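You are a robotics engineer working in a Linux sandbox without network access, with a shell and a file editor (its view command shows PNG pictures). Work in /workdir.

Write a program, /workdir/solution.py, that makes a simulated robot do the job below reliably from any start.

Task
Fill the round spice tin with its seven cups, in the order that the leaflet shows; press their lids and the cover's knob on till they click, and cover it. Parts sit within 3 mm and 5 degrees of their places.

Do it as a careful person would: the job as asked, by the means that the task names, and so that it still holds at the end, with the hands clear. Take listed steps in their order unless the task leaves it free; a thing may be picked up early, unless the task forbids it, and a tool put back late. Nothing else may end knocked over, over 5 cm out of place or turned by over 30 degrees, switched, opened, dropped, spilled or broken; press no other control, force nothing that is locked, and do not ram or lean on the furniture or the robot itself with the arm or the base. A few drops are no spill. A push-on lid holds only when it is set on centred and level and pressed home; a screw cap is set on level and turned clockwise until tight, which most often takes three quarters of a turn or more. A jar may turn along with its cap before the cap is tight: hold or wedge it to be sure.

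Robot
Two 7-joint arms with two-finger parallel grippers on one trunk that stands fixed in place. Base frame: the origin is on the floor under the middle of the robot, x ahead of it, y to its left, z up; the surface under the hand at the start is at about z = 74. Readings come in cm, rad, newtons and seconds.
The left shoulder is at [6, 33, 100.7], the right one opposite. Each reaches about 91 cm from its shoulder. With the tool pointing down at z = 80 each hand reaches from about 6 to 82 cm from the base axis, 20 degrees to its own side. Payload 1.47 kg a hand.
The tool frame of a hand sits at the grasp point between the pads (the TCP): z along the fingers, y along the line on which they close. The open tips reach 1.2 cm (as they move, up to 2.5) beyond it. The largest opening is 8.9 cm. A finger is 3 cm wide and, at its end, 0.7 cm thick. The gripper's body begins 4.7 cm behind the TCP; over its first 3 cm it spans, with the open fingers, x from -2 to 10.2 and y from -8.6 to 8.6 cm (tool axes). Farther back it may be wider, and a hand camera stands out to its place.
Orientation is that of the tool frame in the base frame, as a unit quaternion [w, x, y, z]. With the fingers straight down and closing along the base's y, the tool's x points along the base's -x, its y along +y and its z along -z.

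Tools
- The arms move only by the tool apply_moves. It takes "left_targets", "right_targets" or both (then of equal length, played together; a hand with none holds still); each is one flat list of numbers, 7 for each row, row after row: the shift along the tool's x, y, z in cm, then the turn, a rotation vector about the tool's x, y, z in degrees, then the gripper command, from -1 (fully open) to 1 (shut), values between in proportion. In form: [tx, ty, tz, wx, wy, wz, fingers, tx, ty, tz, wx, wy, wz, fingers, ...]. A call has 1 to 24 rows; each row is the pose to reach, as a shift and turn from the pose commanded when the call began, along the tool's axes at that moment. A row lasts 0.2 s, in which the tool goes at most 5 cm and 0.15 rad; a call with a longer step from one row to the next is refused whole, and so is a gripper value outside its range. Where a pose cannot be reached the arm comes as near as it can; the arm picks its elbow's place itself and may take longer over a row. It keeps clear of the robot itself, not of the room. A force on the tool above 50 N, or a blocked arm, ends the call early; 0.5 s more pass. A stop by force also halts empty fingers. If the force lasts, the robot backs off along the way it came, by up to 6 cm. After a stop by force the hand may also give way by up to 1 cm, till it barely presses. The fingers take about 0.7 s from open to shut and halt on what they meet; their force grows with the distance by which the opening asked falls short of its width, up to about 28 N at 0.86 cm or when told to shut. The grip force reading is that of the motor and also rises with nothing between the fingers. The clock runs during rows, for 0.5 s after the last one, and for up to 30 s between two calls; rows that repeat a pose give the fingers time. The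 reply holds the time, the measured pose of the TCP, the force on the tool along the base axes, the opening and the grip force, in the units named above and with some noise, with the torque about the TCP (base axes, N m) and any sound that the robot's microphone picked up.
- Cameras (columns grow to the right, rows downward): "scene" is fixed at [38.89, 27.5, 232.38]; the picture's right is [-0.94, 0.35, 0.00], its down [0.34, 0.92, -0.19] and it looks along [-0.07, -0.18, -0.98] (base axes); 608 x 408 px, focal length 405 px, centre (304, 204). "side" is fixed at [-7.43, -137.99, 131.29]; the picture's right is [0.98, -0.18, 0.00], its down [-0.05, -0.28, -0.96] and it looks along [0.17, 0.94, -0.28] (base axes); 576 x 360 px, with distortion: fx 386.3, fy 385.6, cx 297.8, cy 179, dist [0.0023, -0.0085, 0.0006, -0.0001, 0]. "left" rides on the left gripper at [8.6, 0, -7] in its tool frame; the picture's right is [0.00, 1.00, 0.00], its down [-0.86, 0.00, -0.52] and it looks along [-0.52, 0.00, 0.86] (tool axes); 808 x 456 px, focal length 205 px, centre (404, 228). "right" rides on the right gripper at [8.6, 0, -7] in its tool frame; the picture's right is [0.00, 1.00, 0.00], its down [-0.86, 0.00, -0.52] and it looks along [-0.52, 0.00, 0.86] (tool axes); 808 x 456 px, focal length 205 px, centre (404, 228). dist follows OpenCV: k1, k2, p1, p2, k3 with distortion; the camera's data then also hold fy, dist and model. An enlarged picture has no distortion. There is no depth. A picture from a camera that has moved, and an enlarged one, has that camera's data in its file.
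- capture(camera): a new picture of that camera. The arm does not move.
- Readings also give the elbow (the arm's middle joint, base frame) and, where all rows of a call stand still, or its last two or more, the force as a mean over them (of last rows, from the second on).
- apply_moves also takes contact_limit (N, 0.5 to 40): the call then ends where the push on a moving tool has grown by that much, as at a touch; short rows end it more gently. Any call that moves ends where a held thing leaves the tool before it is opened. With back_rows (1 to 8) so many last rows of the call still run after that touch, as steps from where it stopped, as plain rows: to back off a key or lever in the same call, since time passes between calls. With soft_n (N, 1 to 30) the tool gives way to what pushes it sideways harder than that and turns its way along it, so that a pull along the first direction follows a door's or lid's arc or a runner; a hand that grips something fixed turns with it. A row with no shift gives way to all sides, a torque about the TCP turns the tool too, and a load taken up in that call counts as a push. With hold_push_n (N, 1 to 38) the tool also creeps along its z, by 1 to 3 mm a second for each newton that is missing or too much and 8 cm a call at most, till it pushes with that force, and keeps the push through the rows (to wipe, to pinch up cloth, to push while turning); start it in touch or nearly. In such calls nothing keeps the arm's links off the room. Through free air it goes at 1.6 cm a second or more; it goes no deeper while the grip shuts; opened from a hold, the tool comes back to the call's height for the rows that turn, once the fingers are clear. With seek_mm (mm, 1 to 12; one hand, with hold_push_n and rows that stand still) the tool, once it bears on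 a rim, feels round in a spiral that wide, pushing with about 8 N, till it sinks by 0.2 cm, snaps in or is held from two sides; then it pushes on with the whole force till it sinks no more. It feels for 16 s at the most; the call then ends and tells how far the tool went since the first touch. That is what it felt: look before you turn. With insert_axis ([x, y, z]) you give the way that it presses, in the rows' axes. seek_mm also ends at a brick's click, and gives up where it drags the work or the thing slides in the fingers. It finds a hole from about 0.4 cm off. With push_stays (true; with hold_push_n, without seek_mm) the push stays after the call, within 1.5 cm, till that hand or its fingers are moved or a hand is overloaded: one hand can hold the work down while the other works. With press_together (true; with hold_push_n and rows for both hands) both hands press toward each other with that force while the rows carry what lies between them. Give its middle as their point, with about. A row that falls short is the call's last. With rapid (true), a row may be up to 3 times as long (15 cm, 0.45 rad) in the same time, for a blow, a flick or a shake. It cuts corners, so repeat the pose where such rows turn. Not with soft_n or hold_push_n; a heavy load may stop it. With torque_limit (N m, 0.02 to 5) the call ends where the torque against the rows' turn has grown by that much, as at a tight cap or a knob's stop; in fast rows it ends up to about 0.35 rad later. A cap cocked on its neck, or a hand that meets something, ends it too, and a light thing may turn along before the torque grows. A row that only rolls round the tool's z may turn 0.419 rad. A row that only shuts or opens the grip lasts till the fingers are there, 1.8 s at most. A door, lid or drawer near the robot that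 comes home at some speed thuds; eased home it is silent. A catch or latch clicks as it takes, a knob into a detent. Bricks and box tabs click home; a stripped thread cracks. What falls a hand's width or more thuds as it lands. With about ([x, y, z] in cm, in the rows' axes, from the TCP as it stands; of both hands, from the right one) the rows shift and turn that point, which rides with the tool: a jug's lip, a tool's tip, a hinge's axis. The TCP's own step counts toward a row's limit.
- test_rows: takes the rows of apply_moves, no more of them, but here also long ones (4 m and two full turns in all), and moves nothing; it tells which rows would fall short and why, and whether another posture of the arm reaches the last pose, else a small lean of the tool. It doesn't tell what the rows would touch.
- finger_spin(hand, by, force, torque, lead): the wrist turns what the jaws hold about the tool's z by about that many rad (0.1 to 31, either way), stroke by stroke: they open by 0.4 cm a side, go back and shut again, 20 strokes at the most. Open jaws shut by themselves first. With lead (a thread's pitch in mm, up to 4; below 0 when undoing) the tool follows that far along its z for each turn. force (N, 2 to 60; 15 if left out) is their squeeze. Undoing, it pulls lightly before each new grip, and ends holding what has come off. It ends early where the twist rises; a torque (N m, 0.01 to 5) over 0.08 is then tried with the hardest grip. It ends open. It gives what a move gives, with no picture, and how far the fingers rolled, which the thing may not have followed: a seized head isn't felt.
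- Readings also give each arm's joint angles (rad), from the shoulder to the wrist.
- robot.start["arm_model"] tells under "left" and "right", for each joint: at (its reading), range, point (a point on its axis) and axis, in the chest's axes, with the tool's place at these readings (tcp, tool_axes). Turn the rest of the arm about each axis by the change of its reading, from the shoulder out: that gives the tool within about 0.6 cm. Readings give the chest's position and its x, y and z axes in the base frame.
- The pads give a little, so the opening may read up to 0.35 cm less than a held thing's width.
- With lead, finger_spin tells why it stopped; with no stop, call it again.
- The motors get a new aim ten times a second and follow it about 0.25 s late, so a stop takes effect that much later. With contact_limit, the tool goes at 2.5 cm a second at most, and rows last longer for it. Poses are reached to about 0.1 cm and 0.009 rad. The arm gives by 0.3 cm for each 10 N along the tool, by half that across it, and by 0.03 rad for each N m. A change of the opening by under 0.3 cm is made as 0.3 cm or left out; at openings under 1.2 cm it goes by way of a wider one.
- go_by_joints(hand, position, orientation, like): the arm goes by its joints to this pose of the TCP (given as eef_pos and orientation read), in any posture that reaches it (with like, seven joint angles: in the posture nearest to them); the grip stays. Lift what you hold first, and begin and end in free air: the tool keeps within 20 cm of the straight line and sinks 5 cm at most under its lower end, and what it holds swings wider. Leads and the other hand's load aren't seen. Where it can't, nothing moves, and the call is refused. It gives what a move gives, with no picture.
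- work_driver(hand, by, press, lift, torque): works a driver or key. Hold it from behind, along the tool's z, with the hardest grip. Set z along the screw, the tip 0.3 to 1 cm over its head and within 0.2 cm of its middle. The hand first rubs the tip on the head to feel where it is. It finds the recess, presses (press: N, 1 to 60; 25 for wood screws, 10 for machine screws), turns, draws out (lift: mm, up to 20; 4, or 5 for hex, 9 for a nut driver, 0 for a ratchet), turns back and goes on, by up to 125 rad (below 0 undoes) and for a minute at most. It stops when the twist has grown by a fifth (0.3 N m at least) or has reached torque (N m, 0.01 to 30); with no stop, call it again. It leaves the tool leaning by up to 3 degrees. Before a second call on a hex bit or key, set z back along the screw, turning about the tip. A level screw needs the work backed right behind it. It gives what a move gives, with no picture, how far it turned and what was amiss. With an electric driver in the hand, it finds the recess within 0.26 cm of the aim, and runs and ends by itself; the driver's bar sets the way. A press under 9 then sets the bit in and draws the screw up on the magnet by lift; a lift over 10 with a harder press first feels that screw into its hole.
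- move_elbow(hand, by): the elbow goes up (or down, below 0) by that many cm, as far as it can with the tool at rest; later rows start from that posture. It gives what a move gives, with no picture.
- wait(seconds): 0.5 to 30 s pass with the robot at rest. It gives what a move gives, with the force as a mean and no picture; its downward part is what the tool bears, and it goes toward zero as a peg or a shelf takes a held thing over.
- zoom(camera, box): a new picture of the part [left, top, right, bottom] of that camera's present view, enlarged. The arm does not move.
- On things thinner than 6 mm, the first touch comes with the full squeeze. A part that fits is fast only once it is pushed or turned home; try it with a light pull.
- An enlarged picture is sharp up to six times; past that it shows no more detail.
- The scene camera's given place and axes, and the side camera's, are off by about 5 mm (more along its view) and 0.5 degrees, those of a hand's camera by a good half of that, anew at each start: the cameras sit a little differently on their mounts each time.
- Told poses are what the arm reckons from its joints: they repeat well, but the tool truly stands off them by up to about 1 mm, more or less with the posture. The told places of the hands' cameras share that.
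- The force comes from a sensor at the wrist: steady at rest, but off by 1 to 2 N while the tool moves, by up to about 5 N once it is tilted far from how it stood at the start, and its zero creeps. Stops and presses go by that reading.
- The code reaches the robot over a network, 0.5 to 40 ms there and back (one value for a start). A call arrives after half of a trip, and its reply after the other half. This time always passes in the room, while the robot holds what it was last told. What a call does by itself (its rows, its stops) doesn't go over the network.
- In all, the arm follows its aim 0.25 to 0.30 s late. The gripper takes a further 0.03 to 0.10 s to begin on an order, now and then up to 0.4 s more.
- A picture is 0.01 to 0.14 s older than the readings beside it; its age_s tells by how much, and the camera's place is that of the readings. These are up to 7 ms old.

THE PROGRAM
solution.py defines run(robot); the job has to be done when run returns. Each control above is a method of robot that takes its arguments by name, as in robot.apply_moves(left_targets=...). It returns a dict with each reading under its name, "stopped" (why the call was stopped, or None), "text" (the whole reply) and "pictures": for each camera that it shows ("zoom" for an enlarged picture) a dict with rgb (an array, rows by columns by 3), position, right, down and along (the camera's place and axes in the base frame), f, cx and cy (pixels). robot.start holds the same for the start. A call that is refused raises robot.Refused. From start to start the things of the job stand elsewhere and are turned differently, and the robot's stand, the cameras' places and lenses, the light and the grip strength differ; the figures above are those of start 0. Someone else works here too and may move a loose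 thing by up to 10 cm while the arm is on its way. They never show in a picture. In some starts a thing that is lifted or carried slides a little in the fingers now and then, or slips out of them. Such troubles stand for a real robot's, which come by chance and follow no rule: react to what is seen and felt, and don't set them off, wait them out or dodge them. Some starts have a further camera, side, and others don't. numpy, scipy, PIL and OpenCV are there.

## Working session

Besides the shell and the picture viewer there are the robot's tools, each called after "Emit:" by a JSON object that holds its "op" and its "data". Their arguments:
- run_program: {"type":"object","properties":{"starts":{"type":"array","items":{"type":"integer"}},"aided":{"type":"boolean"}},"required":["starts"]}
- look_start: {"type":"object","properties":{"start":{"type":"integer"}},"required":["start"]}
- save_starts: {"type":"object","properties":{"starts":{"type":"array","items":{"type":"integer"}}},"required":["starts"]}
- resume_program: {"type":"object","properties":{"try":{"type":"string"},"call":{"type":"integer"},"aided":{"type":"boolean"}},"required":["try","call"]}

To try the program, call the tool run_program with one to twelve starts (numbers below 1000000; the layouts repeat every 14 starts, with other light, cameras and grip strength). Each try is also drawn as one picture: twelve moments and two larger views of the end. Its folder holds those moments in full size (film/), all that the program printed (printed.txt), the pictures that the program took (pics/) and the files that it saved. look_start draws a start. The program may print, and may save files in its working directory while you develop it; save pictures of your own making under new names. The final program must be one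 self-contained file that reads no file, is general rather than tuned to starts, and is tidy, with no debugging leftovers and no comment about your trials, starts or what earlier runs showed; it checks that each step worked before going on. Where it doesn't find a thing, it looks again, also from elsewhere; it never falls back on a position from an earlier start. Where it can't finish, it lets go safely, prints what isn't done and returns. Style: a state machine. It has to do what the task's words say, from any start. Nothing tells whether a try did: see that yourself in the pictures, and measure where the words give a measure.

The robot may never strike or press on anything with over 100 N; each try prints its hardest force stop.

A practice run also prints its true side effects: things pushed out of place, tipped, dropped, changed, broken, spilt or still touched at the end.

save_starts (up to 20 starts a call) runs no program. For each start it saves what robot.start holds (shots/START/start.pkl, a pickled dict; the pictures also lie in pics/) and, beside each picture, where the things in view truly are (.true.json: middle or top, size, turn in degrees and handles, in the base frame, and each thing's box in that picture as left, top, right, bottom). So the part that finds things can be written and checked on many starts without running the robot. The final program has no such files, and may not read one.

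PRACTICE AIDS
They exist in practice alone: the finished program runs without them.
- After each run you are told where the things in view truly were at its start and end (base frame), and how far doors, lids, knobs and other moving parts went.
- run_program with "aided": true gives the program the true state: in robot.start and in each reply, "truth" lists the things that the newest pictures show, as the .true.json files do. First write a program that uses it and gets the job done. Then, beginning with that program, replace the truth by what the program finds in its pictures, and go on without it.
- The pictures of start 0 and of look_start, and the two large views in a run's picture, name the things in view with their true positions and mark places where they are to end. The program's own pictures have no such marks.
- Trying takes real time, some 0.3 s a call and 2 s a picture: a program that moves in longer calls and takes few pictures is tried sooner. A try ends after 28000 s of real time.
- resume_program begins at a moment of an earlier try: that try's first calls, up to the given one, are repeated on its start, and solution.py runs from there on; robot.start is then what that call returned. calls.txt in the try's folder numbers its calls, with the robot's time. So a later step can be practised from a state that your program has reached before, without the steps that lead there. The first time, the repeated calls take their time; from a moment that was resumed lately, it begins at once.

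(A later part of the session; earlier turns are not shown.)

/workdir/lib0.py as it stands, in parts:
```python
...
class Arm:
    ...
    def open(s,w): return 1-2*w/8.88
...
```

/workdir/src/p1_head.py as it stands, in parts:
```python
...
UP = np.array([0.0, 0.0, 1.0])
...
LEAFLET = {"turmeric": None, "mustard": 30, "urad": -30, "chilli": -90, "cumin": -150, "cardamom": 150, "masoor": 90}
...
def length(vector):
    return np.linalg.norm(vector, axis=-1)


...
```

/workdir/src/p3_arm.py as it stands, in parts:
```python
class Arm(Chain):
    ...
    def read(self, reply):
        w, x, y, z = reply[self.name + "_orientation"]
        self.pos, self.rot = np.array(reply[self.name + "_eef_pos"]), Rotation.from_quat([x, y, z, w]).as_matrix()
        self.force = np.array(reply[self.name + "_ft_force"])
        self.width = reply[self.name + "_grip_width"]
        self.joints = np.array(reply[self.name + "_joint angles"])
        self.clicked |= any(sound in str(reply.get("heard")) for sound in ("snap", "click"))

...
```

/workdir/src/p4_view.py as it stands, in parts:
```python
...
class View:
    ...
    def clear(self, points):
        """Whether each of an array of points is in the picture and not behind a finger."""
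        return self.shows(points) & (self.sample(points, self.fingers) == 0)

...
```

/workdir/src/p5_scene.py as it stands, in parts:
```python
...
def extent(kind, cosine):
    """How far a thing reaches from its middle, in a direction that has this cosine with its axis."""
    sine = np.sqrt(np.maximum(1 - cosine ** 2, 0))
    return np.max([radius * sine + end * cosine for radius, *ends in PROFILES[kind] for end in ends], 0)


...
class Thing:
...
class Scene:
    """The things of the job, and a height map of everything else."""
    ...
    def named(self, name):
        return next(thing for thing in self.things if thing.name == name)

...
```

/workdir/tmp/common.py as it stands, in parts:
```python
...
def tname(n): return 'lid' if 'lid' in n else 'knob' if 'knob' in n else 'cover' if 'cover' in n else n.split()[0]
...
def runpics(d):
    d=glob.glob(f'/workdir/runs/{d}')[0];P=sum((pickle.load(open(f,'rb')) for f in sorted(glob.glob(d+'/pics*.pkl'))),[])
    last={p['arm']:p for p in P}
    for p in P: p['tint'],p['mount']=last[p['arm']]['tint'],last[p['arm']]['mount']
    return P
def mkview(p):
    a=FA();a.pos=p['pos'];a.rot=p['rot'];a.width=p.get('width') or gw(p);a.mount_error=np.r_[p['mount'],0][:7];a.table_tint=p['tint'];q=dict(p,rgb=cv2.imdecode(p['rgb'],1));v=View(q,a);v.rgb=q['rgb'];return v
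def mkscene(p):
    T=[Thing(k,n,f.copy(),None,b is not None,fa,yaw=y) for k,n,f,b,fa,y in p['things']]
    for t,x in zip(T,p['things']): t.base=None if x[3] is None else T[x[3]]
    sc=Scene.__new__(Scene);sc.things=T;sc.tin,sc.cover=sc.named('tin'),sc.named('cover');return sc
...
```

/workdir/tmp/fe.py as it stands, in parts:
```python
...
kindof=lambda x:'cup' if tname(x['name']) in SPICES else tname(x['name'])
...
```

```bash
cd /workdir && cat src/p7_job.py; cat tmp/rig.py; cat tmp/tail.py; cat tmp/mkrig.sh tmp/build.sh
```

```text
# ---------------------------------------------------------------------------------------------
# The job

# The poses from which the left hand looks over the table; the right hand's mirror them. The second tour is
# for when the first has missed something, or the job is stuck.
TOURS = (
    [(50, 18, 112, -140, 0), (52, 27, 110, -80, 0), (42, 25, 108, 0, 10), (60, 26, 108, 20, 20), (62, 10, 108, -15, 28),
     (46, 6, 96, 0, 0), (54, 10, 96, -150, 0)],
    [(36, 8, 102, -90, 10), (40, 8, 112, -60, 0), (40, 22, 110, 60, 10), (56, 20, 108, 50, 20), (64, 22, 104, -20, 30),
     (66, 0, 104, -50, 28)],
)
PATIENCE = 10


class Job:
    """A state machine: each state does one step, checks it, and returns the state to follow.

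    survey > choose > look > approach > grasp > carry > aim > set_down > release > check > choose ... > finish
             choose > press > check
             choose > look > approach > grasp > carry > put_aside > check
             choose > straddle > grasp > carry > put_aside > survey

    A step that goes wrong leads to recover, which puts down what is held and starts from a new survey.
    A part is put aside on the table if it has to change hands, does not sit right or does not click,
    and to stand it there again after a fall.
    """

    def __init__(self, robot):
        self.robot, self.arms = robot, [Arm(robot, "left"), Arm(robot, "right")]
        self.planner = Planner(self.arms)
        names = [*LEAFLET, *["lid"] * len(LEAFLET), "knob", "cover", "tin"]
        self.things = [Thing("cup" if name in SPICES else name, name, np.zeros(3)) for name in names]
        self.scene = self.arm = self.thing = self.base = self.plan = None
        self.grip = None    # from the TCP to the foot of the held thing, in the tool's frame
        self.attempt = 0    # how often the present state has come round since a part was last done

    def run(self):
        state, visits = self.begin, []
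        while state:
            visits.append((state, self.undone()))
            self.attempt = visits.count(visits[-1])
            state = state if self.attempt <= PATIENCE else self.give_up
            try:
                state = state()
            except (Trouble, self.robot.Refused) as trouble:
                print(f"In {state.__name__}: {trouble}.")
                state = None if state == self.give_up else self.recover
        print("Not done: " + ", ".join(self.undone()) + "." if self.undone() else "The tin is filled and covered.")

    # Helpers

    def undone(self):
        return [thing.name for thing in self.things if not thing.done]

    def travel(self, arm, goal):
        """Take an arm through free air to a pose, with the other arm out of the way."""
        other = self.planner.other(arm)
        if not other.resting and goal is not arm.rest_pose:
            self.travel(other, other.rest_pose)
        held = self.thing if self.grip is not None and arm is self.arm else None
        poses = self.planner.route(arm, arm.pose, goal, arm.width, held, self.grip)
        if poses is None:
            raise Trouble(f"no clear way for the {arm.name} arm")
        arm.follow(poses)

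    def park(self):
        for arm in self.arms:
            if not arm.resting:
                self.travel(arm, arm.rest_pose)

    def rise(self):
        """Go straight up until the finger tips, and what they hold, are at the height for carrying."""
        arm = self.arm
        under_tips = arm.pos + finger_tip(arm.width) * arm.rot[:, 2] - 1.3 * UP
        lowest = under_tips if self.grip is None else self.held_foot()
        if lowest[2] < CARRY_HEIGHT - 0.3 and not arm.move(arm.aim + (CARRY_HEIGHT - lowest[2]) * UP):
            raise Trouble(arm.hindrance)

    def descend(self, z, step):
        self.arm.lower(z, step)
        if self.arm.pos[2] > z + 0.3:
            raise Trouble(f"something is in the way of the fingers at the {self.thing.name}")

    def let_go(self):
        if self.arm.opening == 0:
            self.arm.move(opening=self.arm.width + LEAST_ROOM)
        self.grip = None
        self.rise()

    def held_foot(self):
        return self.arm.pos + self.arm.rot @ self.grip

    def check_grip(self):
        """A fallen part may turn as the fingers shut on it, so its width is not known."""
        if not self.arm.holding or not self.thing.fallen and abs(self.arm.width - self.plan.hold.width + 0.06) > 0.35:
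            raise Trouble(f"the fingers do not hold the {self.thing.name}")

    def goal(self):
        return self.scene.seat(self.thing, self.base) if self.plan.spot is None else self.plan.spot

    def look_round(self, tour):
        """The pictures that both hands take on a tour."""
        views = []
        for arm in self.arms:
            self.arm = arm
            for pose in tour:
                self.travel(arm, np.array(pose) * [1, arm.side, 1, arm.side, 1])
                if arm.opening < FULLY_OPEN - 0.5:
                    arm.move(opening=FULLY_OPEN)
                views.append(arm.look(FAR_BOX))
            if arm.table_tint is None:
                arm.table_tint = table_tint(views[-len(tour):])
        return views

    def standing(self, loose, views):
        """The groups of sightings that show these things standing on the table. A fallen part can pass for one
        that stands, so of its like only those count that are still where they stood."""
        sightings = [sighting for view in views for sighting in view.sightings(RINGS)]
        names, doubtful = [thing.name for thing in loose], [thing.name for thing in loose if thing.astray]
        for tolerance in (1.6, 0.5) if self.scene is None else ():
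            groups = identify(sightings, names, tolerance)
            calibrate(self.arms, [members for members in groups if members[0].kind in ("cup", "lid")])
        return [members for members in identify(sightings, names, 0.7) if members[0].name not in doubtful
                or any(length(thing.xy - middle(members)) < 0.7 and not thing.astray for thing in loose)]

    # States

    def begin(self):
        """Turn the elbows in, and the hands so that their cameras face outward."""
        for self.arm in self.arms:
            self.arm.go([*self.arm.pos, 0, 0])
        return self.survey

    def survey(self):
        """Look over the table with both hands, and find whatever has not been put in place yet.
        A cover that has gone astray may hide the tin."""
        tin_shows = not (self.scene and self.scene.cover.astray)
        loose = [thing for thing in self.things if not thing.seated and (tin_shows or thing.kind != "tin")]
        loose.sort(key=lambda thing: (thing.base is not None, thing.astray))
        views = []
        for tour in TOURS:
            views += self.look_round(tour)
            groups = self.standing(loose, views)
            if len(groups) == len(loose) and self.attempt < 3:
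                break
        for members in groups:
            thing = next(thing for thing in loose if thing.name == members[0].name)
            loose.remove(thing)
            thing.foot, thing.base, thing.axis = at_height(middle(members), TABLE), None, None
        if loose and not self.scene:
            raise Trouble(f"cannot find the {loose[0].name}")
        missing = [thing for thing in loose if thing.astray or not thing.base and thing.kind not in ("tin", "cover")]
        find_astray(self.scene, missing, views)
        scene = self.scene = self.planner.scene = Scene(self.things, views, self.scene)
        scene.shift(scene.cover, scene.cover.xy)
        views.sort(key=lambda view: view.slant(scene.tin.foot))
        if tin_shows and not any(scene.measure_tin(view) for view in views):
            raise Trouble("cannot make out the tin's wells")
        return self.choose

    def choose(self):
        """Pick the next part: the cups in the leaflet's order, then each lid, the knob, and the cover."""
        scene = self.scene
        cups = [scene.named(spice) for spice in LEAFLET]
        lids = [thing for thing in self.things if thing.kind == "lid" and not thing.base]
        lids.sort(key=lambda lid: -lid.top[2] if lid.astray else 0)
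        steps = [(cup, scene.tin) for cup in cups] + [((scene.carried_by(cup) or lids).pop(0), cup) for cup in cups]
        for self.thing, self.base in steps + [(scene.named("knob"), scene.cover), (scene.cover, scene.tin)]:
            if not self.thing.seated:
                self.plan = self.planner.transfer(self.thing, scene.seat(self.thing, self.base))
                self.arm = self.plan.arm
                return self.straddle if self.thing.fallen else self.look
            if not self.thing.done:
                return self.press
        return self.finish

    def look(self):
        """Measure the part from close by. The cover will hide the tin, so the tin is measured beforehand."""
        thing, arm = self.thing, self.arm
        if thing is self.scene.cover and self.plan.spot is None:
            self.travel(arm, lookout(self.plan.place, self.goal()))
            self.scene.measure(self.base, arm.look(WIDE_BOX))
        self.travel(arm, lookout(self.plan.pick, thing.foot))
        return self.choose if self.scene.measure(thing, arm.look(WIDE_BOX)) > 0.8 else self.approach

    def approach(self):
        """Bring the open fingers down round the part, looking just above it and again when there."""
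        thing, arm, hold = self.thing, self.arm, self.plan.hold
        pick = grasp_poses(hold, thing.foot, arm.yaw, arm.lean)[0]
        arm.move(raised(pick, thing.foot)[:3], opening=hold.width + hold.room, rest=3)
        for z, step in ((pick[2] + 3, 0.3), (pick[2], 0.15)):
            self.descend(z, step)
            if self.scene.measure(thing, arm.look(WIDE_BOX if thing is self.scene.cover else CLOSE_BOX)) > 0.6:
                raise Trouble(f"the {thing.name} has moved")
            arm.nudge(at_height(grasp_poses(hold, thing.foot, arm.yaw, arm.lean)[0], z))
        return self.grasp

    def straddle(self):
        """Bring the open fingers down round a fallen part."""
        arm, pick, hold = self.arm, self.plan.pick, self.plan.hold
        self.travel(arm, raised(pick, self.thing.foot))
        arm.move(opening=hold.width + hold.room, rest=3)
        self.descend(pick[2], 0.15)
        return self.grasp

    def grasp(self):
        thing, arm = self.thing, self.arm
        arm.move(opening=0)
        self.check_grip()
        self.grip = (thing.foot - arm.pos) @ arm.rot * [1, 0, 1]
        self.rise()
        return self.carry

    def carry(self):
        self.travel(self.arm, lookout(self.plan.place, self.goal()))
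        self.check_grip()
        return self.aim if self.plan.spot is None else self.put_aside

    def put_aside(self):
        """Set the part down on the table. After a fall, a new survey tells how things stand now."""
        thing, arm, place, astray = self.thing, self.arm, self.plan.place, self.thing.astray
        arm.move(at_height(place, arm.aim[2]))
        self.descend(place[2] + 2.5, 0.3)
        arm.lower(TABLE, 0.1)
        thing.foot, thing.base = self.plan.spot, None
        self.let_go()
        arm.move(lookout(place, thing.foot)[:3])
        return self.survey if astray else self.check

    def aim(self):
        """Measure what takes the part, and how the part now lies in the fingers: it may have slid down."""
        thing, arm = self.thing, self.arm
        view = arm.look(WIDE_BOX)
        if thing is not self.scene.cover and self.scene.measure(self.base, view) > 0.8:
            raise Trouble(f"the {self.base.name} has moved")
        if thing is not self.scene.cover:
            view = arm.look(CLOSE_BOX)
        rings, grasped, slides = OUTLINES[thing.kind], self.held_foot(), np.arange(0, 1.6, 0.05)
        foot = view.search(grasped - np.outer(slides, UP), rings, 1 - 0.3 * slides)
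        foot, _, share = view.fit(foot, rings, (0.22, 0.15), (0.07, 0.07, 0.5, 0.025), thing.swell)
        if share > 0.2:
            self.grip = (at_height(foot, min(foot[2], grasped[2])) - arm.pos) @ arm.rot * [1, 0, 1]
        return self.set_down

    def set_down(self):
        """Lower the part to its place. If it rests on a rim, feel for the place round about."""
        arm, fit = self.arm, FITS[self.thing.kind]
        depth = fit.entry - fit.rest
        seated = self.goal() - attitude(arm.yaw, arm.lean) @ self.grip
        hover, highest, arm.clicked = seated[2] + depth + 0.4, -np.inf, False
        arm.move(at_height(seated, arm.aim[2]))
        arm.lower(hover + 0.1, 0.3)
        for offset in feeling_pattern(1.3 * fit.play):
            if arm.pos[2] > hover + 0.5:
                break
            arm.nudge(at_height(seated[:2] + offset, hover))
            arm.lower(seated[2] - 1.5, 0.1)
            self.check_grip()
            if arm.pos[2] < max(seated[2] + 0.4 * depth, highest - 0.6 * depth):
                return self.release
            highest = max(highest, arm.pos[2])
            arm.move(at_height(arm.aim, hover))
        raise Trouble(f"the {self.thing.name} does not go into its place")

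    def release(self):
        thing, arm = self.thing, self.arm
        thing.foot, thing.base = at_height(self.held_foot(), self.goal()[2]), self.base
        if arm.clicked:
            thing.note_click()
        self.let_go()
        arm.move(lookout(self.plan.place, thing.foot)[:3])
        return self.check

    def check(self):
        """See that the part is in its place; if it does not seem so, look again from higher up."""
        thing, arm = self.thing, self.arm
        try:
            self.scene.confirm(thing, arm.look(WIDE_BOX))
        except Trouble:
            arm.move(arm.aim + 3 * UP)
            self.scene.confirm(thing, arm.look(WIDE_BOX))
        return self.choose

    def press(self):
        """Push on the part's top with shut fingers, harder and harder, until it clicks."""
        thing = self.thing
        self.arm, pose = self.planner.press_stance(thing)
        arm = self.arm
        self.travel(arm, lookout(pose, thing.top))
        self.scene.measure(thing, arm.look(WIDE_BOX))
        pose = grasp_poses(HOLDS["top"], thing.top, arm.yaw, arm.lean)[0]
        arm.move(raised(pose, thing.top)[:3], opening=0, rest=5)
        arm.lower(pose[2] + 0.8, 0.3)
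        arm.move(rest=3)
        idle, arm.clicked, thing.seated = arm.force, False, False
        arm.lower(pose[2] - 0.6, 0.12)
        touch, push = arm.pos, np.zeros(3)
        if abs(touch[2] - pose[2]) > 0.45:
            raise Trouble(f"the top of the {thing.name} is not at its height")
        while not arm.clicked and push[2] < HARDEST_PRESS and arm.pos[2] > touch[2] - 0.8:
            if not arm.move(arm.aim + np.r_[0.025 * push[:2], -0.3], step=0.15, rest=2):
                break
            push = arm.force - idle
        arm.move(touch + 0.2 * UP, step=0.3)
        if not arm.clicked:
            raise Trouble(f"the {thing.name} did not click")
        thing.note_click()
        self.rise()
        arm.move(lookout(pose, thing.top)[:3], opening=4)
        return self.check

    def finish(self):
        self.park()

    def recover(self):
        """Put back what is still held, and draw the hand up. A part that has left the fingers, or keeps giving
        trouble, may lie anyhow. Once the tin is covered there is nothing to survey."""
        thing, arm = self.thing, self.arm
        if self.grip is not None:
            arm.move(rest=4)
        if self.grip is not None and arm.holding:
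            self.rise()
            self.travel(arm, raised(self.plan.pick, thing.foot))
            arm.lower(self.plan.pick[2] - 0.8, 0.2)
            if arm.pos[2] > self.plan.pick[2] + 1.5:
                raise Trouble(f"the {thing.name} cannot be put back")
        elif self.grip is not None or thing and not thing.seated and self.attempt > 2:
            thing.base, thing.axis = None, UP
        self.let_go()
        return self.choose if self.scene and self.scene.cover.base else self.survey

    def give_up(self):
        if self.grip is not None:
            self.arm.lower(self.arm.pos[2] - self.held_foot()[2] + TABLE - 0.5, 0.2)
        self.let_go()
        self.park()


def feeling_pattern(step):
    """Offsets from the middle outward, in rings."""
    return np.vstack([[0, 0]] + [ring * step * unit(np.arange(0, 360, 60 / ring)) for ring in (1, 2, 3)])


def run(robot):
    Job(robot).run()


# ---- test rig: drops parts on purpose, one at a time
_Job=Job
class Job(_Job):
    def __init__(s,robot):
        super().__init__(robot);st=robot.start
        s.rng=r=np.random.default_rng(int(st['pictures']['scene']['rgb'].astype(np.int64).sum()))
        s.drops=SCENARIO(r);print('scenario',s.drops)
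    def count(s): return sum(t.done for t in s.things)-1
    def choose(s):
        if not s.drops and s.count()>s.last and STOP: return s.finish
        return super().choose()
    def drop(s,extra=1.0):
        s.last=s.count();print('DROP',s.thing.name,s.drops.pop(s.last),'call',s.robot.n)
        s.arm.move(opening=s.arm.width+extra);s.arm.move(s.arm.aim+2.5*UP);raise Trouble('rig')
    def set_down(s):
        how=s.drops.get(s.count())
        if not how or how[0]!='seat': return super().set_down()
        arm=s.arm;seated=s.goal()-attitude(arm.yaw,arm.lean)@s.grip
        arm.move(at_height(seated[:2]+how[2]*unit(s.rng.uniform(0,360)),arm.aim[2]));arm.lower(min(arm.aim[2],seated[2]+how[1]),.3);s.drop()
    def carry(s):
        how=s.drops.get(s.count());arm,r,sc=s.arm,s.rng,s.scene
        if not how or how[0]=='seat': return super().carry()
        a,b=arm.pose,lookout(s.plan.place,s.goal())
        for k in range(60):
            p=a+(b-a)*(r.uniform(0,.15) if how[0]=='start' else r.uniform(.2,.8) if how[0]=='way' else 1)
            p[:2]+=r.normal(0,1+.05*k,2);p[4]=min(a[4]+how[1]*(1-k/100),78);p[2]+=how[2]
            if how[1]>20: p[3]=arm.heading(p)+r.uniform(-40,40)
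            if s.planner.route(arm,a,p,arm.width,s.thing,s.grip) is not None and s.planner.route(arm,p+[0,0,2.5,0,0],arm.rest_pose,7) is not None and s.planner.clearance(arm,p[None],arm.solve(p)[0],gripper_balls(7))[0]>.6:
                s.travel(arm,p);s.drop(5.5 if how[1]>60 and s.thing.kind=='lid' else 1.5)
        print('cannot',s.drops.pop(s.count()));return super().carry()
def scenC(r):
    def one(kind):
        w=str(r.choice(['start','start','way','end','end','seat']))
        if w=='seat': return w,round(r.uniform(2.5,6),1),round(r.uniform(0,.6),1)
        return w,int(r.choice({'cup':[0,25,50,80],'lid':[0,25,80,80],'knob':[0,30,80],'cover':[0,0,10]}[kind])),0 if kind!='lid' else 2
    D={int(i):one('cup') for i in r.choice(7,2,replace=False)};D.update({int(i)+7:one('lid') for i in r.choice(7,2,replace=False)})
    D[14]=one('knob');D[15]=one('cover');return dict(sorted(D.items()))


# ---- debugging tail
import pickle,time as _time
FAULTS=()
np.set_printoptions(precision=2,suppress=True,linewidth=200)
class Spy:
    def __init__(s,robot):
        s.r=robot;s.start=robot.start;s.Refused=robot.Refused;s.pics=[];s.log=open('log.txt','w');s.n=0;s.job=None;s.state='';s.clock=0
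    def __getattr__(s,name):
        f=getattr(s.r,name)
        def call(**kw):
            s.n+=1;r=f(**kw);j=s.job
            if name=='zoom':
                a=next(a for a in j.arms if a.name==kw['camera']);p=dict(r['pictures']['zoom'])
                p['rgb']=cv2.imencode('.jpg',p['rgb'],[cv2.IMWRITE_JPEG_QUALITY,93,cv2.IMWRITE_JPEG_SAMPLING_FACTOR,cv2.IMWRITE_JPEG_SAMPLING_FACTOR_444])[1]
                s.pics.append(dict(p,call=s.n,arm=a.name,pos=a.pos,rot=a.rot,width=a.width,lean=a.lean,yaw=a.yaw,state=s.state,box=kw['box'],truth=r.get('truth'),mount=a.mount_error.copy(),tint=a.table_tint,
                    thing=j.things.index(j.thing) if j.thing else None,base=j.things.index(j.base) if j.base else None,grip=j.grip,
                    things=[(t.kind,t.name,t.foot.copy(),j.things.index(t.base) if t.base else None,t.fast,t.yaw) for t in j.things]))
                print(s.n,'zoom',kw['camera'],kw['box'],file=s.log)
            else:
                h=kw.get('hand') or ('left' if 'left_targets' in kw else 'right');s.clock=r['clock']
                print(s.n,r['clock'],name[:5],h[0],r[h+'_eef_pos'],'f',r[h+'_ft_force'],'tq',r[h+'_wrist_torque'],'w',r[h+'_grip_width'],'q',np.round(r[h+'_joint angles'],2),(r['stopped'] or '')[:75],r.get('heard') or '','OUT' if 'out of reach' in r['text'] else '',file=s.log)
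                for l in r['text'].split('\n'):
                    if 'leant' in l or 'hardest' in l and l!=s.__dict__.get('hard'): print(s.n,l);s.hard=l
                if r.get('heard') and r.get('heard')!='snap': print(s.n,'heard',r['heard'])
            s.log.flush();return r
        return call
def _wrap(job,spy,name,faults):
    f=getattr(job,name)
    def g():
        spy.state=name;t=job.thing
        print('==',name,t and t.name,t and t.foot,file=spy.log)
        try:
            if t and (name,t.name) in faults and job.plan.spot is None:
                faults.remove((name,t.name));raise Trouble('injected')
            if t and (name,t.name,'quit') in faults: return job.give_up
            return f()
        except (Trouble,spy.Refused) as e:
            print('!!',e,file=spy.log);print(f'[call {spy.n}]',end=' ');raise
    g.__name__=name;setattr(job,name,g)
_fp=feeling_pattern;_fit=View.fit;_id=identify;_fa=find_astray
def run(robot):
    global feeling_pattern,identify,find_astray
    spy=Spy(robot);job=Job(spy);spy.job=job;faults=list(FAULTS)
    def feeling_pattern(*a):
        for o in _fp(*a): print('   probe',o,file=spy.log);yield o
    def fit(self,foot,rings,bands,*a):
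        r=_fit(self,foot,rings,bands,*a)
        if bands!=(0.45,0.2): print('   fit',spy.state,[k for k in OUTLINES if OUTLINES[k]==rings][0],'share',round(r[2],2),'swell',round(r[1]*rings[0].radius,3),'slant',round(self.slant(foot),2),r[0],file=spy.log)
        return r
    View.fit=fit
    def identify(s,w,t):
        G=_id(s,w,t);print('   identify',t,len(G),len(w),sorted((round(float(sum(x.score for x in g[:3])),2),g[0].name) for g in G)[:3],file=spy.log);return G
    for n in 'begin survey choose look approach straddle put_aside grasp carry aim set_down release check press finish recover give_up'.split(): _wrap(job,spy,n,faults)
    _tr=Planner.transfer
    def find_astray(sc,m,v):
        M=list(m);_fa(sc,m,v)
        for t in M:
            X={(tuple(x['centre']),x['tilt']) for p in spy.pics[-26:] for x in p['truth'] or [] if t.name in x['name'] and x['name'].endswith((' cup','cup lid','cover knob','big steel cover')) and (t.name!='cover' or 'big' in x['name'])}
            print('found',t.name,t.foot.round(1),None if t.axis is None else (int(np.degrees(np.arccos(t.axis[2]))),int(bearing(t.axis))),'true',*(min(X,key=lambda x:length(x[0][:2]-t.xy)) if X else ''))
    def tr(p,t,g):
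        t0=_time.time();r=_tr(p,t,g)
        if t.astray: print(' plan',spy.n,r.arm.name[0],r.pick[3:].round(),r.place[4],np.array(r.hold)[[0,1,3]].round(1))
        return r
    Planner.transfer=tr
    if "prepare" in globals(): prepare(job)
    try: job.run()
    finally:
        for p in spy.pics:
            a=next(a for a in job.arms if a.name==p['arm']);p['tint'],p['mount']=a.table_tint,a.mount_error
        [pickle.dump(spy.pics[i*150:i*150+150],open(f'pics{i}.pkl','wb')) for i in range(5)];spy.log.close();print('calls',spy.n,'clock',spy.clock)
cd /workdir; (cat src/p*.py tmp/rig.py; echo "$1"; cat tmp/tail.py) > solution.py; python3 -c "import ast;ast.parse(open('solution.py').read())"
cd /workdir; cat src/p*.py tmp/tail.py | sed "s/^FAULTS=()/FAULTS=($1)/" > solution.py; python3 -c "import ast;ast.parse(open('solution.py').read())"
```

```bash
cd /workdir && ls runs/045_start4 runs/045_start12 && cat runs/045_start12/printed.txt | cut -c1-220 | head -90; tail -5 runs/045_start4/calls.txt
```

```text
runs/045_start12:
calls.txt
film
film.png
log.txt
pics
pics0.pkl
pics1.pkl
pics2.pkl
pics3.pkl
pics4.pkl
printed.txt
solution.py

runs/045_start4:
calls.txt
film
film.png
log.txt
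pics
printed.txt
solution.py
scenario {1: ('seat', 4.9, 0.5), 2: ('start', 0, 0), 7: ('end', 0, 2), 8: ('way', 80, 2), 14: ('end', 80, 0), 15: ('start', 0, 0)}
[call 50] In approach: the turmeric is not to be seen where it was.
DROP mustard ('seat', 4.9, 0.5) call 136
[call 138] In set_down: rig.
found mustard [68.7 14.2 74.3] (46, 110) true (68.8, 14.2, 77.3) 46
 plan 212 r [35. 25.] 40.0 [6.1 2.  2.7]
found mustard [38.3 10.  74. ] None true (38.4, 9.9, 76.0) 0
DROP urad ('start', 0, 0) call 347
348 heard thud
[call 349] In carry: rig.
found urad [ 55.4 -19.3  74. ] None true (55.4, -19.3, 76.0) 0
440 heard thud
[call 440] In carry: the left arm was stopped (left hand): the held thing left the tool.
found urad [63.6 -9.5 74. ] None true (63.6, -9.5, 76.0) 0
[call 636] In grasp: the right arm was stopped in row 5 (right hand): the held thing left the tool.
found masoor [ 63.9 -23.8  74. ] None true (63.9, -23.8, 76.0) 0
DROP lid ('end', 0, 2) call 786
[call 788] In carry: rig.
found lid [60.3  4.  78.1] (166, 151) true (60.0, 4.4, 78.5) 39
 plan 865 r [151. -32.] 48.0 [5.1 2.  1. ]
[call 879] In carry: the fingers do not hold the lid.
found lid [51.2 42.3 74. ] (164, 87) true (51.2, 42.6, 75.0) 0
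 plan 957 l [ 12. -32.] 48.0 [5.1 0.8 1. ]
found lid [31.3 -7.4 74.6] (175, -71) true (31.2, -7.4, 75.0) 180
found lid [31.1 -7.4 74. ] (177, -40) true (31.2, -7.4, 75.0) 180
 plan 1056 r [-57. -25.] 55.0 [5.1 2.  1. ]
found lid [44.6 13.7 74. ] (176, -57) true (44.6, 13.7, 75.0) 180
found lid [44.7 13.6 74.6] (175, -150) true (44.6, 13.7, 75.0) 180
 plan 1154 l [-136.  -32.] 48.0 [5.1 2.  1. ]
found lid [38.8 -7.4 74. ] (177, -58) true (38.8, -7.5, 75.0) 180
found lid [39.  -7.4 74.6] (170, -166) true (38.8, -7.5, 75.0) 180
 plan 1254 l [-166.  -32.] 55.0 [5.1 2.  1. ]
found lid [ 47.3 -14.4  74. ] (179, -123) true (47.3, -14.5, 75.0) 180
found lid [ 47.3 -14.4  74.5] (178, 133) true (47.3, -14.5, 75.0) 180
 plan 1349 r [ 89. -32.] 48.0 [5.1 2.  1. ]
found lid [38.6 -8.5 74. ] (176, -53) true (38.6, -8.5, 75.0) 180
found lid [38.8 -8.5 74.6] (167, -165) true (38.6, -8.5, 75.0) 180
 plan 1446 l [-166.  -32.] 55.0 [5.1 2.  1. ]
found lid [ 47.6 -14.3  74. ] (178, -11) true (47.6, -14.3, 75.0) 180
found lid [ 47.7 -14.1  74. ] (166, -111) true (47.6, -14.3, 75.0) 180
 plan 1542 r [-111.  -25.] 55.0 [5.1 2.  1. ]
found lid [ 65.3 -24.6  74. ] (175, -102) true (65.3, -24.7, 75.0) 180
found lid [44.5 32.  74.6] (160, 110) true (44.4, 32.3, 75.0) 0
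 plan 1641 l [110. -25.] 55.0 [5.1 2.  1. ]
found lid [ 65.2 -24.6  74.6] (166, -57) true (65.3, -24.7, 75.0) 180
found lid [ 65.4 -24.6  74. ] (176, -125) true (65.3, -24.7, 75.0) 180
found lid [45.9 -7.3 74. ] (174, -9) true (45.9, -7.3, 75.0) 180
Not done: lid, lid, lid, lid, lid, lid, lid, knob, cover.
calls 1742 clock 2912.2
128 166.2 s go_by_joints
129 167.7 s go_by_joints
130 167.7 s zoom
131 169.3 s go_by_joints
132 169.3 s zoom
```

```bash
cd /workdir && cat runs/045_start7/printed.txt | cut -c1-220 | head -50; cat tmp/common.py tmp/fe.py tmp/q1.py tmp/q5.py tmp/p4.sh
```

```text
scenario {5: ('start', 80, 0), 6: ('start', 50, 0), 7: ('end', 25, 2), 9: ('end', 80, 2), 14: ('start', 80, 0), 15: ('start', 0, 0)}
[call 76] In approach: the mustard has moved.
DROP cardamom ('start', 80, 0) call 266
267 heard thud
[call 268] In carry: rig.
found cardamom [38.2 -8.  74. ] None true (38.3, -8.1, 76.0) 0
DROP masoor ('start', 50, 0) call 387
388 heard thud
[call 389] In carry: rig.
found masoor [ 60.4 -19.5  74. ] None true (60.4, -19.6, 76.0) 0
DROP lid ('end', 25, 2) call 507
[call 509] In carry: rig.
found lid [56.7 13.3 78.5] None true (56.8, 13.1, 79.4) 0
 plan 584 l [-21.   0.] 0.0 [1.3 1.4 1. ]
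DROP lid ('end', 80, 2) call 748
[call 750] In carry: rig.
found lid [67.2  8.  78.5] (147, -18) true (67.5, 7.8, 79.7) 149
 plan 828 r [-78. -32.] 48.0 [4.9 2.  1.2]
[call 843] In put_aside: something is in the way of the fingers at the lid.
found lid [41.8  9.8 77.8] None true (41.8, 9.8, 78.7) 0
 plan 927 l [-33.   0.] 0.0 [1.3 1.4 1. ]
[call 945] In put_aside: the left arm was stopped in row 1 (left hand): the held thing left the tool.
found lid [70.2 13.  74. ] (153, -99) true (70.2, 12.6, 75.1) 152
 plan 1019 l [-100.  -32.] 55.0 [5.1 2.  1. ]
found lid [61.8  0.7 74. ] None true (61.8, 0.6, 75.0) 0
[call 1142] In set_down: the lid does not go into its place.
[call 1247] In set_down: the lid does not go into its place.
[call 1397] In set_down: the lid does not go into its place.
[call 1704] In set_down: the lid does not go into its place.
[call 1886] In set_down: the lid does not go into its place.
[call 2068] In set_down: the lid does not go into its place.
[call 2284] In set_down: the lid does not go into its place.
[call 2500] In set_down: the lid does not go into its place.
[call 2716] In set_down: the lid does not go into its place.
[call 2932] In set_down: the lid does not go into its place.
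[call 3148] In set_down: the lid does not go into its place.
[call 3364] In set_down: the lid does not go into its place.
[call 3580] In set_down: the lid does not go into its place.
Not done: lid, knob, cover.
calls 3665 clock 4944.3
import pickle,glob,time,sys,os
import numpy as np
np.set_printoptions(precision=2,suppress=True,linewidth=190)
for f in sorted(glob.glob('/workdir/src/p*.py')): exec(compile(open(f).read(),f,'exec'))
TRUTH=pickle.load(open('/workdir/data/truth.pkl','rb'))
class FakeRobot:
    def __init__(s,st): s.start=pickle.load(open(f'/workdir/shots/{st}/start.pkl','rb'))
def load(st,name='survey'):
    rb=FakeRobot(st%14);arms={n:Arm(rb,n) for n in ('left','right')}
    pics=pickle.load(open(f'/workdir/data/{name}{st}.pkl','rb'))
    views=[View(p,arms[p['arm']]) for p in pics]
    for v,p in zip(views,pics): v.rgb=p['rgb']
    return arms,views
def tabletint(arms,views):
    G=level_grid([32,-40],[80,40],.5,TABLE)
    for a in arms.values():
        a.table_tint=np.median(np.vstack([v.sample(G,v.tints)[v.shows(G)] for v in views if v.arm is a]),0)
def tname(n): return 'lid' if 'lid' in n else 'knob' if 'knob' in n else 'cover' if 'cover' in n else n.split()[0]
def loadscene(st):
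    arms,views=load(st);tabletint(arms,views[:10])
    for n,e in pickle.load(open(f'data/cal{st}.pkl','rb')).items(): arms[n].mount_error=np.r_[e,0][:7]
    things=[Thing(k,n,at_height(xy,TABLE)) for k,n,xy in pickle.load(open(f'data/things{st}.pkl','rb'))]
    return arms,views,Scene(things,views[:10])
def drawscene(sc):
    H=(sc.room<=0).sum(0);im=cv2.applyColorMap(np.uint8(H*23),cv2.COLORMAP_JET);im[H==0]=60;im[(H==0)&(sc.bare==0)]=110
    im=cv2.resize(im,None,fx=2,fy=2,interpolation=0)
    for t in sc.things:
        p=(t.xy-WORK_AREA[0])/sc.CELL*2;cv2.circle(im,(int(p[1]),int(p[0])),int(BODIES[t.kind][0][0]/sc.CELL*2),(255,255,255),1)
    return im[::-1,::-1].copy()
class FA:
    pass
def runpics(d):
    d=glob.glob(f'/workdir/runs/{d}')[0];P=sum((pickle.load(open(f,'rb')) for f in sorted(glob.glob(d+'/pics*.pkl'))),[])
    last={p['arm']:p for p in P}
    for p in P: p['tint'],p['mount']=last[p['arm']]['tint'],last[p['arm']]['mount']
    return P
def mkview(p):
    a=FA();a.pos=p['pos'];a.rot=p['rot'];a.width=p.get('width') or gw(p);a.mount_error=np.r_[p['mount'],0][:7];a.table_tint=p['tint'];q=dict(p,rgb=cv2.imdecode(p['rgb'],1));v=View(q,a);v.rgb=q['rgb'];return v
def mkscene(p):
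    T=[Thing(k,n,f.copy(),None,b is not None,fa,yaw=y) for k,n,f,b,fa,y in p['things']]
    for t,x in zip(T,p['things']): t.base=None if x[3] is None else T[x[3]]
    sc=Scene.__new__(Scene);sc.things=T;sc.tin,sc.cover=sc.named('tin'),sc.named('cover');return sc
def canvas(v,k=1,gain=1.3): return cv2.resize(np.uint8(np.clip(v.rgb[...,::-1]*gain,0,255)),None,fx=k,fy=k,interpolation=cv2.INTER_CUBIC)
def dots(im,px,col,k=1):
    for u,w in px:
        if abs(u)<5000 and abs(w)<5000: cv2.circle(im,(int((u+.5)*k*8-4),int((w+.5)*k*8-4)),8,col,-1,cv2.LINE_AA,3)
def drawfit(im,v,foot,rings,k=1,band=.2):
    for r in rings:
        dots(im,v.project(circle(foot+r.height*UP,r.radius,24)),(0,255,0),k);dots(im,v.edge(foot,r,band,rings),(0,0,255),k)
def label(im,s): cv2.putText(im,str(s),(3,14),0,.5,(0,255,255),1);return im
def sheet(ims,cols,out='tmp/a.png',w=None):
    if w: ims=[cv2.resize(i,(w,int(i.shape[0]*w/i.shape[1])),interpolation=cv2.INTER_AREA) for i in ims]
    H=max(i.shape[0] for i in ims);W=max(i.shape[1] for i in ims);ims=[np.pad(i,((0,H-i.shape[0]),(0,W-i.shape[1]),(0,0))) for i in ims]
    while len(ims)%cols: ims.append(ims[0]*0)
    cv2.imwrite(out,np.vstack([np.hstack(ims[i:i+cols]) for i in range(0,len(ims),cols)]))
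def truefoot(p,t):
    c=[x for x in p['truth'] or [] if tname(x['name'])==t.name]
    if not c: return None
    x=min(c,key=lambda x:length(np.array(x['centre'][:2])-t.xy));return np.r_[x['centre'][:2],x['foot_top_z'][0]]

def gw(p):
    if p['thing'] is None or p['state']=='survey': return 8.88
    h=HOLDS[p['things'][p['thing']][0]]
    return {'aim':h.width,'grasp':h.width+h.room,'check':h.width+.6}.get(p['state'],5.2)
def surveys(P):
    i=0
    while i<len(P):
        if P[i]['state']!='survey': i+=1;continue
        yield i;i+=14
def runscene(d,k,st=None):
    """scene of k-th survey"""
    P=runpics(d);i=list(surveys(P))[k];V=[mkview(p) for p in P[i:i+14]]
    sc=Scene(mkscene(P[min(i+14,len(P)-1)]).things,V)
    st=int(d.split('start')[1]);rb=FakeRobot(st if os.path.exists(f'/workdir/shots/{st}') else st%14)
    pl=Planner([Arm(rb,'left'),Arm(rb,'right')]);pl.scene=sc
    return sc,V,pl
import json
def plainpics(d):
    d=f'/workdir/runs/{d}';Z=[int(l.split()[0]) for l in open(d+'/calls.txt') if 'zoom' in l]
    F=sorted(glob.glob(d+'/pics/*_zoom.json'),key=lambda f:int(os.path.basename(f).split('_')[0]))
    return [dict(json.load(open(f)),call=z,file=f[:-4]+'png') for z,f in zip(Z[-len(F):],F)]

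def plainviews(d,lo,hi):
    """survey views of a plain run, calibrated on its first survey"""
    P=[p for p in plainpics(d) if 340<p['f']<356];arms=[]
    for i in range(2):
        a=FA();a.pos=np.array([0,0,300.]);a.rot=np.eye(3);a.width=8.88;a.mount_error=np.zeros(7);arms.append(a)
    def mk(p,k):
        rgb=cv2.imread(p['file'])[...,::-1].copy();v=View(dict(p,rgb=rgb),arms[k]);v.rgb=rgb;v.fingers[:]=0;return v
    V0=[mk(p,i//7) for i,p in enumerate(P[:14])]
    for a in arms: a.table_tint=table_tint([v for v in V0 if v.arm is a])
    names=[*LEAFLET,*['lid']*7,'knob','cover','tin'];S=[s for v in V0 for s in v.sightings(RINGS)]
    for tol in (1.6,.5): calibrate(arms,[m for m in identify(S,names,tol) if m[0].kind in('cup','lid')])
    Q=[p for p in P if lo<=p['call']<=hi][:26]
    return V0,[mk(p,i//7 if i<14 else (i-14)//6) for i,p in enumerate(Q)]
def crops(V,c,r,size=180,draw=None):
    out=[]
    for i,v in enumerate(V):
        if not v.shows(np.array(c)): continue
        u=v.project(np.array(c));k=size/(2*r*v.focal/length(c-v.told_place))
        M=np.array([[k,0,size/2-k*u[0]],[0,k,size/2-k*u[1]]])
        im=cv2.warpAffine(np.uint8(np.clip(v.rgb[...,::-1]*1.3,0,255)),M,(size,size),flags=cv2.INTER_CUBIC)
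        if draw is not None:
            for p in v.project(draw)*k+M[:,2]: cv2.circle(im,(int(p[0]*8),int(p[1]*8)),6,(0,255,0),-1,cv2.LINE_AA,3)
        out.append(label(im,i))
    return out

def recorded(d):
    P=runpics(d);R=[p for p in P if p['state']=='record'];V=[mkview(p) for p in R]
    T={}
    for p in R:
        for x in p['truth'] or []:
            k=next((k for k in T if k[0]==x['name'] and length(np.array(k[1])-x['centre'])<1),(x['name'],tuple(x['centre'])));T[k]=x
    T=[x for x in T.values() if any(k in x['name'] for k in('cup','knob','big steel'))]
    odd=[x for x in T if x['tilt']>2 or abs(x['centre'][2]-{'cup':76.2,'lid':75,'nob':75.4,'ver':75.2}.get(x['name'][-3:]))>.25 and x['centre'][2]!=78.7]
    return P,R,V,T,odd
exec(open('/workdir/tmp/common.py').read())
kindof=lambda x:'cup' if tname(x['name']) in SPICES else tname(x['name'])
def tiltof(a): return np.degrees(np.arccos(a[2]))
def case(d,k=0):
    P=runpics(d);R=[p for p in P if p['state']=='record'] or P[26*k:26*k+26];V=[mkview(p) for p in R];T={}
    for p in R:
        for x in p['truth'] or []:
            key=next((k for k in T if k[0]==x['name'] and length(np.array(k[1])-x['centre'])<1),(x['name'],tuple(x['centre'])));T[key]=x
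    T=[x for x in T.values() if x['name'].endswith((' cup','cup lid','cover knob','big steel cover'))]
    s2=mkscene(R[0]);things=[s2.tin]
    for x in T:
        t=Thing(kindof(x),tname(x['name']),np.r_[x['centre'][:2],x['foot_top_z'][0]]);t.x=x;things.append(t)
        z=x['centre'][2];t.odd=x['tilt']>2 or abs(z-{'cup':76.2,'lid':75,'knob':75.4,'cover':75.2}[t.kind])>.25 and z!=78.7
        if t.odd: t.axis=UP;t.foot[2]=z-extent(t.kind,-1)*.7
    for t in things[1:]:
        if not t.odd and t.kind=='cup' and t.foot[2]>74.2: t.base=s2.tin
    for t in things[1:]:
        if not t.odd and t.kind=='lid' and t.foot[2]>77: t.base=min((c for c in things if c.kind=='cup'),key=lambda c:length(c.xy-t.xy))
    for n in LEAFLET:
        if not any(t.name==n for t in things): t=Thing('cup',n,np.zeros(3));t.odd=False;t.x=None;things.append(t)
    if R[0]['state']=='record':
        sc,_,_=runscene(d,0);sc.things=things;sc.tin,sc.cover=sc.named('tin'),sc.named('cover')
    else: sc=Scene(things,V)
    return sc,V
def attempt(sc,V,t,local=False):
    keep=t.foot.copy(),t.axis;f=Finder(sc,t,V,[t]);t0=time.time()
    p=f.best_pose()[1];x=t.x
    s=f'{t.name[:5]:5} z{x["centre"][2]} t{x["tilt"]:3}: '
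    if p is not None:
        m,a=p[:3],p[3:];best=f.scores(p[None],1)[0]
        f.pose=m,a;c=m+a*{'cup':0,'lid':.5,'knob':-.55,'cover':-2}[t.kind];e=c-x['centre']
        s+=f'{best:.2f} err {length(e[:2]):.1f} {e[2]:+.1f} t{tiltof(a):.0f} F {time.time()-t0:.0f}s'+' BAD'*int(length(e)>.7 or abs(tiltof(a)-x['tilt'])>20)
        if t.kind=='cup': s+=f' yaw {bearing(a):.0f}'
    else: s+='NONE';f.pose=None
    return s,f
D1=['042_start3','042_start8','042_start10','043_start1','043_start5'];D2=['043_start9','043_start11','029_start203','030_start208','037_start205']
def wire(kind,m,a):
    s=np.cross(a,[.3,.2,.9]);s/=length(s);B=np.array([np.cross(s,a),s,a])
    return np.vstack([circle(z*UP,r,20) for r,*e in PROFILES[kind] for z in e])@B+m
exec(open('/workdir/tmp/fe.py').read())
if sys.argv[1]=='D1':
    d='044_start510';P=runpics(d);Q=[p for p in P if 130<p['call']<=204];V=[mkview(p) for p in Q];sc,_,_=runscene(d,0);s2=mkscene(Q[0]);sc.things,sc.tin,sc.cover=s2.things,s2.tin,s2.cover
    M=[sc.named('chilli'),sc.named('cardamom')];find_astray(sc,list(M),V)
    for t in M: print(t.name,t.foot,t.axis)
for d in {'D1':['043_start9','043_start11'],'D2':['043_start1','043_start5']}[sys.argv[1]]:
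    sc,V=case(d);M=[t for t in sc.things[1:] if t.odd];find_astray(sc,list(M),V);print(d)
    for t in M: print('  ',t.name,t.foot,t.fallen and int(tiltof(t.axis)),'   ',t.x['centre'],t.x['tilt'],flush=True)
exec(open('/workdir/tmp/fe.py').read())
KINDS=['cup','lid','knob']
exec(sys.argv[2])
class Big(Thing):
    body=[(3.6,7)]
for d in eval(sys.argv[1]):
    sc,V=case(d)
    for t in sc.things[1:]:
        if t.odd: t.axis=np.array([.7,0,.7])
        if t.odd and length(t.xy-sc.tin.xy)>10: t.__class__=Big
    n={};print(d)
    for t in sc.things[1:]:
        if t.x and t.kind in KINDS and not sc.carried_by(t) and (t.odd or t.base):
            k=t.kind,t.odd;n[k]=n.get(k,0)+1
            if n[k]>(3 if k!=('cup',False) else 1): continue
            b,t.base=t.base,None;print('   ',attempt(sc,V,t)[0],flush=True);t.base=b
cd /workdir; export OMP_NUM_THREADS=1; python3 tmp/${2:-p4}.py D1 "$1" > tmp/o1.txt 2>&1 & python3 tmp/${2:-p4}.py D2 "$1" > tmp/o2.txt 2>&1; wait; cat tmp/o1.txt tmp/o2.txt
```

```bash
cd /workdir && cat > tmp/fe2.py <<'EOF'
exec(open('/workdir/tmp/fe.py').read())
_cache={}
def fullsurveys(d):
    if d not in _cache: _cache.clear();_cache[d]=runpics(d)
    P=_cache[d];out=[];cur=[]
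    for p in P+[dict(state='x')]:
        if p['state']=='survey': cur.append(p)
        else:
            if len(cur)>=26: out.append(cur[-26:])
            cur=[]
    return out
def truths(R):
    T={}
    for p in R:
        for x in p['truth'] or []:
            key=next((k for k in T if k[0]==x['name'] and length(np.array(k[1])-x['centre'])<1),(x['name'],tuple(x['centre'])));T[key]=x
    return [x for x in T.values() if x['name'].endswith((' cup','cup lid','cover knob','big steel cover'))]
def isodd(x):
    z=x['centre'][2];k=kindof(x)
    return x['tilt']>2 or abs(z-{'cup':76.2,'lid':75,'knob':75.4,'cover':75.2}[k])>.25 and z not in(78.7,78.8,76.7)
def case2(d,k):
    R=fullsurveys(d)[k];V=[mkview(p) for p in R];T=truths(R)
    s2=mkscene(R[0]);things=[s2.tin]
    for x in T:
        t=Thing(kindof(x),tname(x['name']),np.r_[x['centre'][:2],x['foot_top_z'][0]]);t.x=x;things.append(t);t.odd=isodd(x)
        if t.odd: t.axis=UP;t.foot[2]=x['centre'][2]-extent(t.kind,-1)*.7
    for t in things[1:]:
        if not t.odd and t.kind=='cup' and t.foot[2]>74.2: t.base=s2.tin
    for t in things[1:]:
        if not t.odd and t.kind=='lid' and t.foot[2]>77: t.base=min((c for c in things if c.kind=='cup'),key=lambda c:length(c.xy-t.xy))
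    for n in LEAFLET:
        if not any(t.name==n for t in things): t=Thing('cup',n,np.zeros(3));t.odd=False;t.x=None;things.append(t)
    P=_cache[d];sc=Scene(mkscene(P[14]).things,[mkview(p) for p in P[:14]]);sc.things=things;sc.tin,sc.cover=sc.named('tin'),sc.named('cover')
    return sc,V
EOF
cat > tmp/r1.py <<'EOF'
exec(open('/workdir/tmp/fe2.py').read())
for d in ['045_start0','045_start2','045_start6','045_start7','045_start12','044_start508','044_start510','044_start513']:
    last=None
    for k,R in enumerate(fullsurveys(d)):
        o=[(tname(x['name']),*x['centre'],x['tilt']) for x in truths(R) if isodd(x)];n=sum('lid' in x['name'] for x in truths(R))
        if o!=last: print(d,k,R[-1]['call'],n,o)
        last=o
EOF
python3 tmp/r1.py
```

```text
045_start0 0 157 7 []
045_start0 3 794 7 [('lid', 66.9, -2.7, 79.4, 0)]
045_start0 4 1378 7 []
045_start0 5 1514 7 [('cover', 64.9, 3.7, 81.5, 5), ('knob', 64.9, 3.8, 83.0, 5)]
045_start0 6 1603 7 [('cover', 64.9, 3.5, 81.5, 5), ('knob', 64.9, 3.6, 83.0, 5)]
045_start0 7 1705 7 []
045_start2 0 355 7 []
045_start6 0 231 7 []
045_start6 5 1415 7 [('cover', 60.7, 30.0, 81.5, 6), ('knob', 60.6, 29.9, 83.0, 6)]
045_start7 0 343 7 []
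045_start7 2 584 7 [('lid', 56.8, 13.1, 79.4, 0)]
045_start7 3 927 7 [('lid', 70.2, 12.5, 75.1, 153)]
045_start7 4 1118 7 [('mustard', 34.2, -6.9, 80.4, 0), ('lid', 34.2, -6.9, 82.7, 0)]
045_start7 5 1223 7 [('mustard', 33.8, -7.1, 80.4, 0), ('lid', 33.8, -7.1, 82.7, 0)]
045_start7 6 1328 7 [('mustard', 33.3, -7.3, 80.4, 0), ('lid', 33.3, -7.3, 82.7, 0)]
045_start7 7 2150 7 []
045_start12 0 305 7 []
045_start12 4 1739 7 [('lid', 45.9, -7.3, 75.0, 180), ('lid', 65.3, -24.7, 75.0, 180), ('lid', 59.8, 3.7, 78.6, 89)]
044_start508 0 268 7 []
044_start510 0 1077 0 []
```

```bash
cd /workdir && python3 - <<'EOF'
s=open('tmp/fe2.py').read()
s=s.replace("""        if p['state']=='survey': cur.append(p)
        else:
            if len(cur)>=26: out.append(cur[-26:])
            cur=[]
""","""        if p['state']!='survey' or cur and p['arm']=='left' and cur[-1]['arm']=='right' and length(p['pos']-[50,18,112])<1:
            if len(cur)==26: out.append(cur)
            cur=[]
        if p['state']=='survey': cur.append(p)
""")
open('tmp/fe2.py','w').write(s)
EOF
python3 tmp/r1.py
```

```text
045_start0 0 157 7 []
045_start0 1 334 7 [('cumin', 59.4, -0.9, 77.4, 122)]
045_start0 2 435 7 []
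045_start0 4 794 7 [('lid', 66.9, -2.7, 79.4, 0)]
045_start0 5 1188 7 [('knob', 83.5, -11.8, 75.3, 180)]
045_start0 6 1283 7 [('knob', 39.4, -10.4, 75.3, 78)]
045_start0 7 1378 7 []
045_start0 8 1514 7 [('cover', 64.9, 3.7, 81.5, 5), ('knob', 64.9, 3.8, 83.0, 5)]
045_start0 9 1603 7 [('cover', 64.9, 3.5, 81.5, 5), ('knob', 64.9, 3.6, 83.0, 5)]
045_start0 10 1705 7 []
045_start2 0 355 7 []
045_start6 0 231 7 []
045_start6 4 1088 7 [('knob', 79.7, 13.5, 75.3, 180)]
045_start6 5 1186 7 [('knob', 49.9, 0.4, 75.3, 76)]
045_start6 6 1281 7 []
045_start6 7 1415 7 [('cover', 60.7, 30.0, 81.5, 6), ('knob', 60.6, 29.9, 83.0, 6)]
045_start7 0 343 7 []
045_start7 2 584 7 [('lid', 56.8, 13.1, 79.4, 0)]
045_start7 3 828 7 [('lid', 67.5, 7.8, 79.7, 149)]
045_start7 4 927 7 [('lid', 70.2, 12.5, 75.1, 153)]
045_start7 5 1019 7 [('mustard', 34.2, -6.9, 80.4, 0), ('lid', 34.2, -6.9, 82.7, 0), ('lid', 70.2, 12.6, 75.1, 152)]
045_start7 6 1118 7 [('mustard', 34.2, -6.9, 80.4, 0), ('lid', 34.2, -6.9, 82.7, 0)]
045_start7 7 1223 7 [('mustard', 33.8, -7.1, 80.4, 0), ('lid', 33.8, -7.1, 82.7, 0)]
045_start7 8 1328 7 [('mustard', 33.3, -7.3, 80.4, 0), ('lid', 33.3, -7.3, 82.7, 0)]
045_start7 9 2150 7 []
045_start12 0 212 7 [('mustard', 68.8, 14.2, 77.3, 46)]
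045_start12 1 305 7 []
045_start12 5 865 7 [('lid', 60.0, 4.4, 78.5, 39)]
045_start12 6 957 7 [('lid', 59.8, 3.7, 78.6, 89)]
045_start12 7 1056 7 [('lid', 31.2, -7.4, 75.0, 180), ('lid', 59.8, 3.7, 78.6, 89)]
045_start12 8 1154 7 [('lid', 44.6, 13.7, 75.0, 180), ('lid', 59.8, 3.7, 78.6, 89)]
045_start12 9 1254 7 [('lid', 38.8, -7.5, 75.0, 180), ('lid', 59.8, 3.7, 78.6, 89)]
045_start12 10 1349 7 [('lid', 47.3, -14.5, 75.0, 180), ('lid', 59.8, 3.7, 78.6, 89)]
045_start12 11 1446 7 [('lid', 38.6, -8.5, 75.0, 180), ('lid', 59.8, 3.7, 78.6, 89)]
045_start12 12 1542 7 [('lid', 47.6, -14.3, 75.0, 180), ('lid', 59.8, 3.7, 78.6, 89)]
045_start12 13 1641 7 [('lid', 65.3, -24.7, 75.0, 180), ('lid', 59.8, 3.7, 78.6, 89)]
045_start12 14 1739 7 [('lid', 45.9, -7.3, 75.0, 180), ('lid', 65.3, -24.7, 75.0, 180), ('lid', 59.8, 3.7, 78.6, 89)]
044_start508 0 268 7 []
044_start510 0 204 7 [('chilli', 63.6, 16.5, 80.0, 0)]
044_start510 1 303 7 [('cardamom', 50.0, -2.3, 76.3, 90)]
044_start510 2 403 0 []
044_start510 4 588 7 [('cardamom', 37.3, -5.1, 76.3, 90)]
044_start510 5 685 7 [('cardamom', 39.6, -9.0, 76.0, 180)]
044_start510 6 784 7 [('cardamom', 37.3, -5.0, 76.3, 90)]
044_start510 7 881 0 []
044_start510 8 980 7 [('cardamom', 37.5, -5.0, 76.3, 90)]
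044_start510 9 1077 0 []
```

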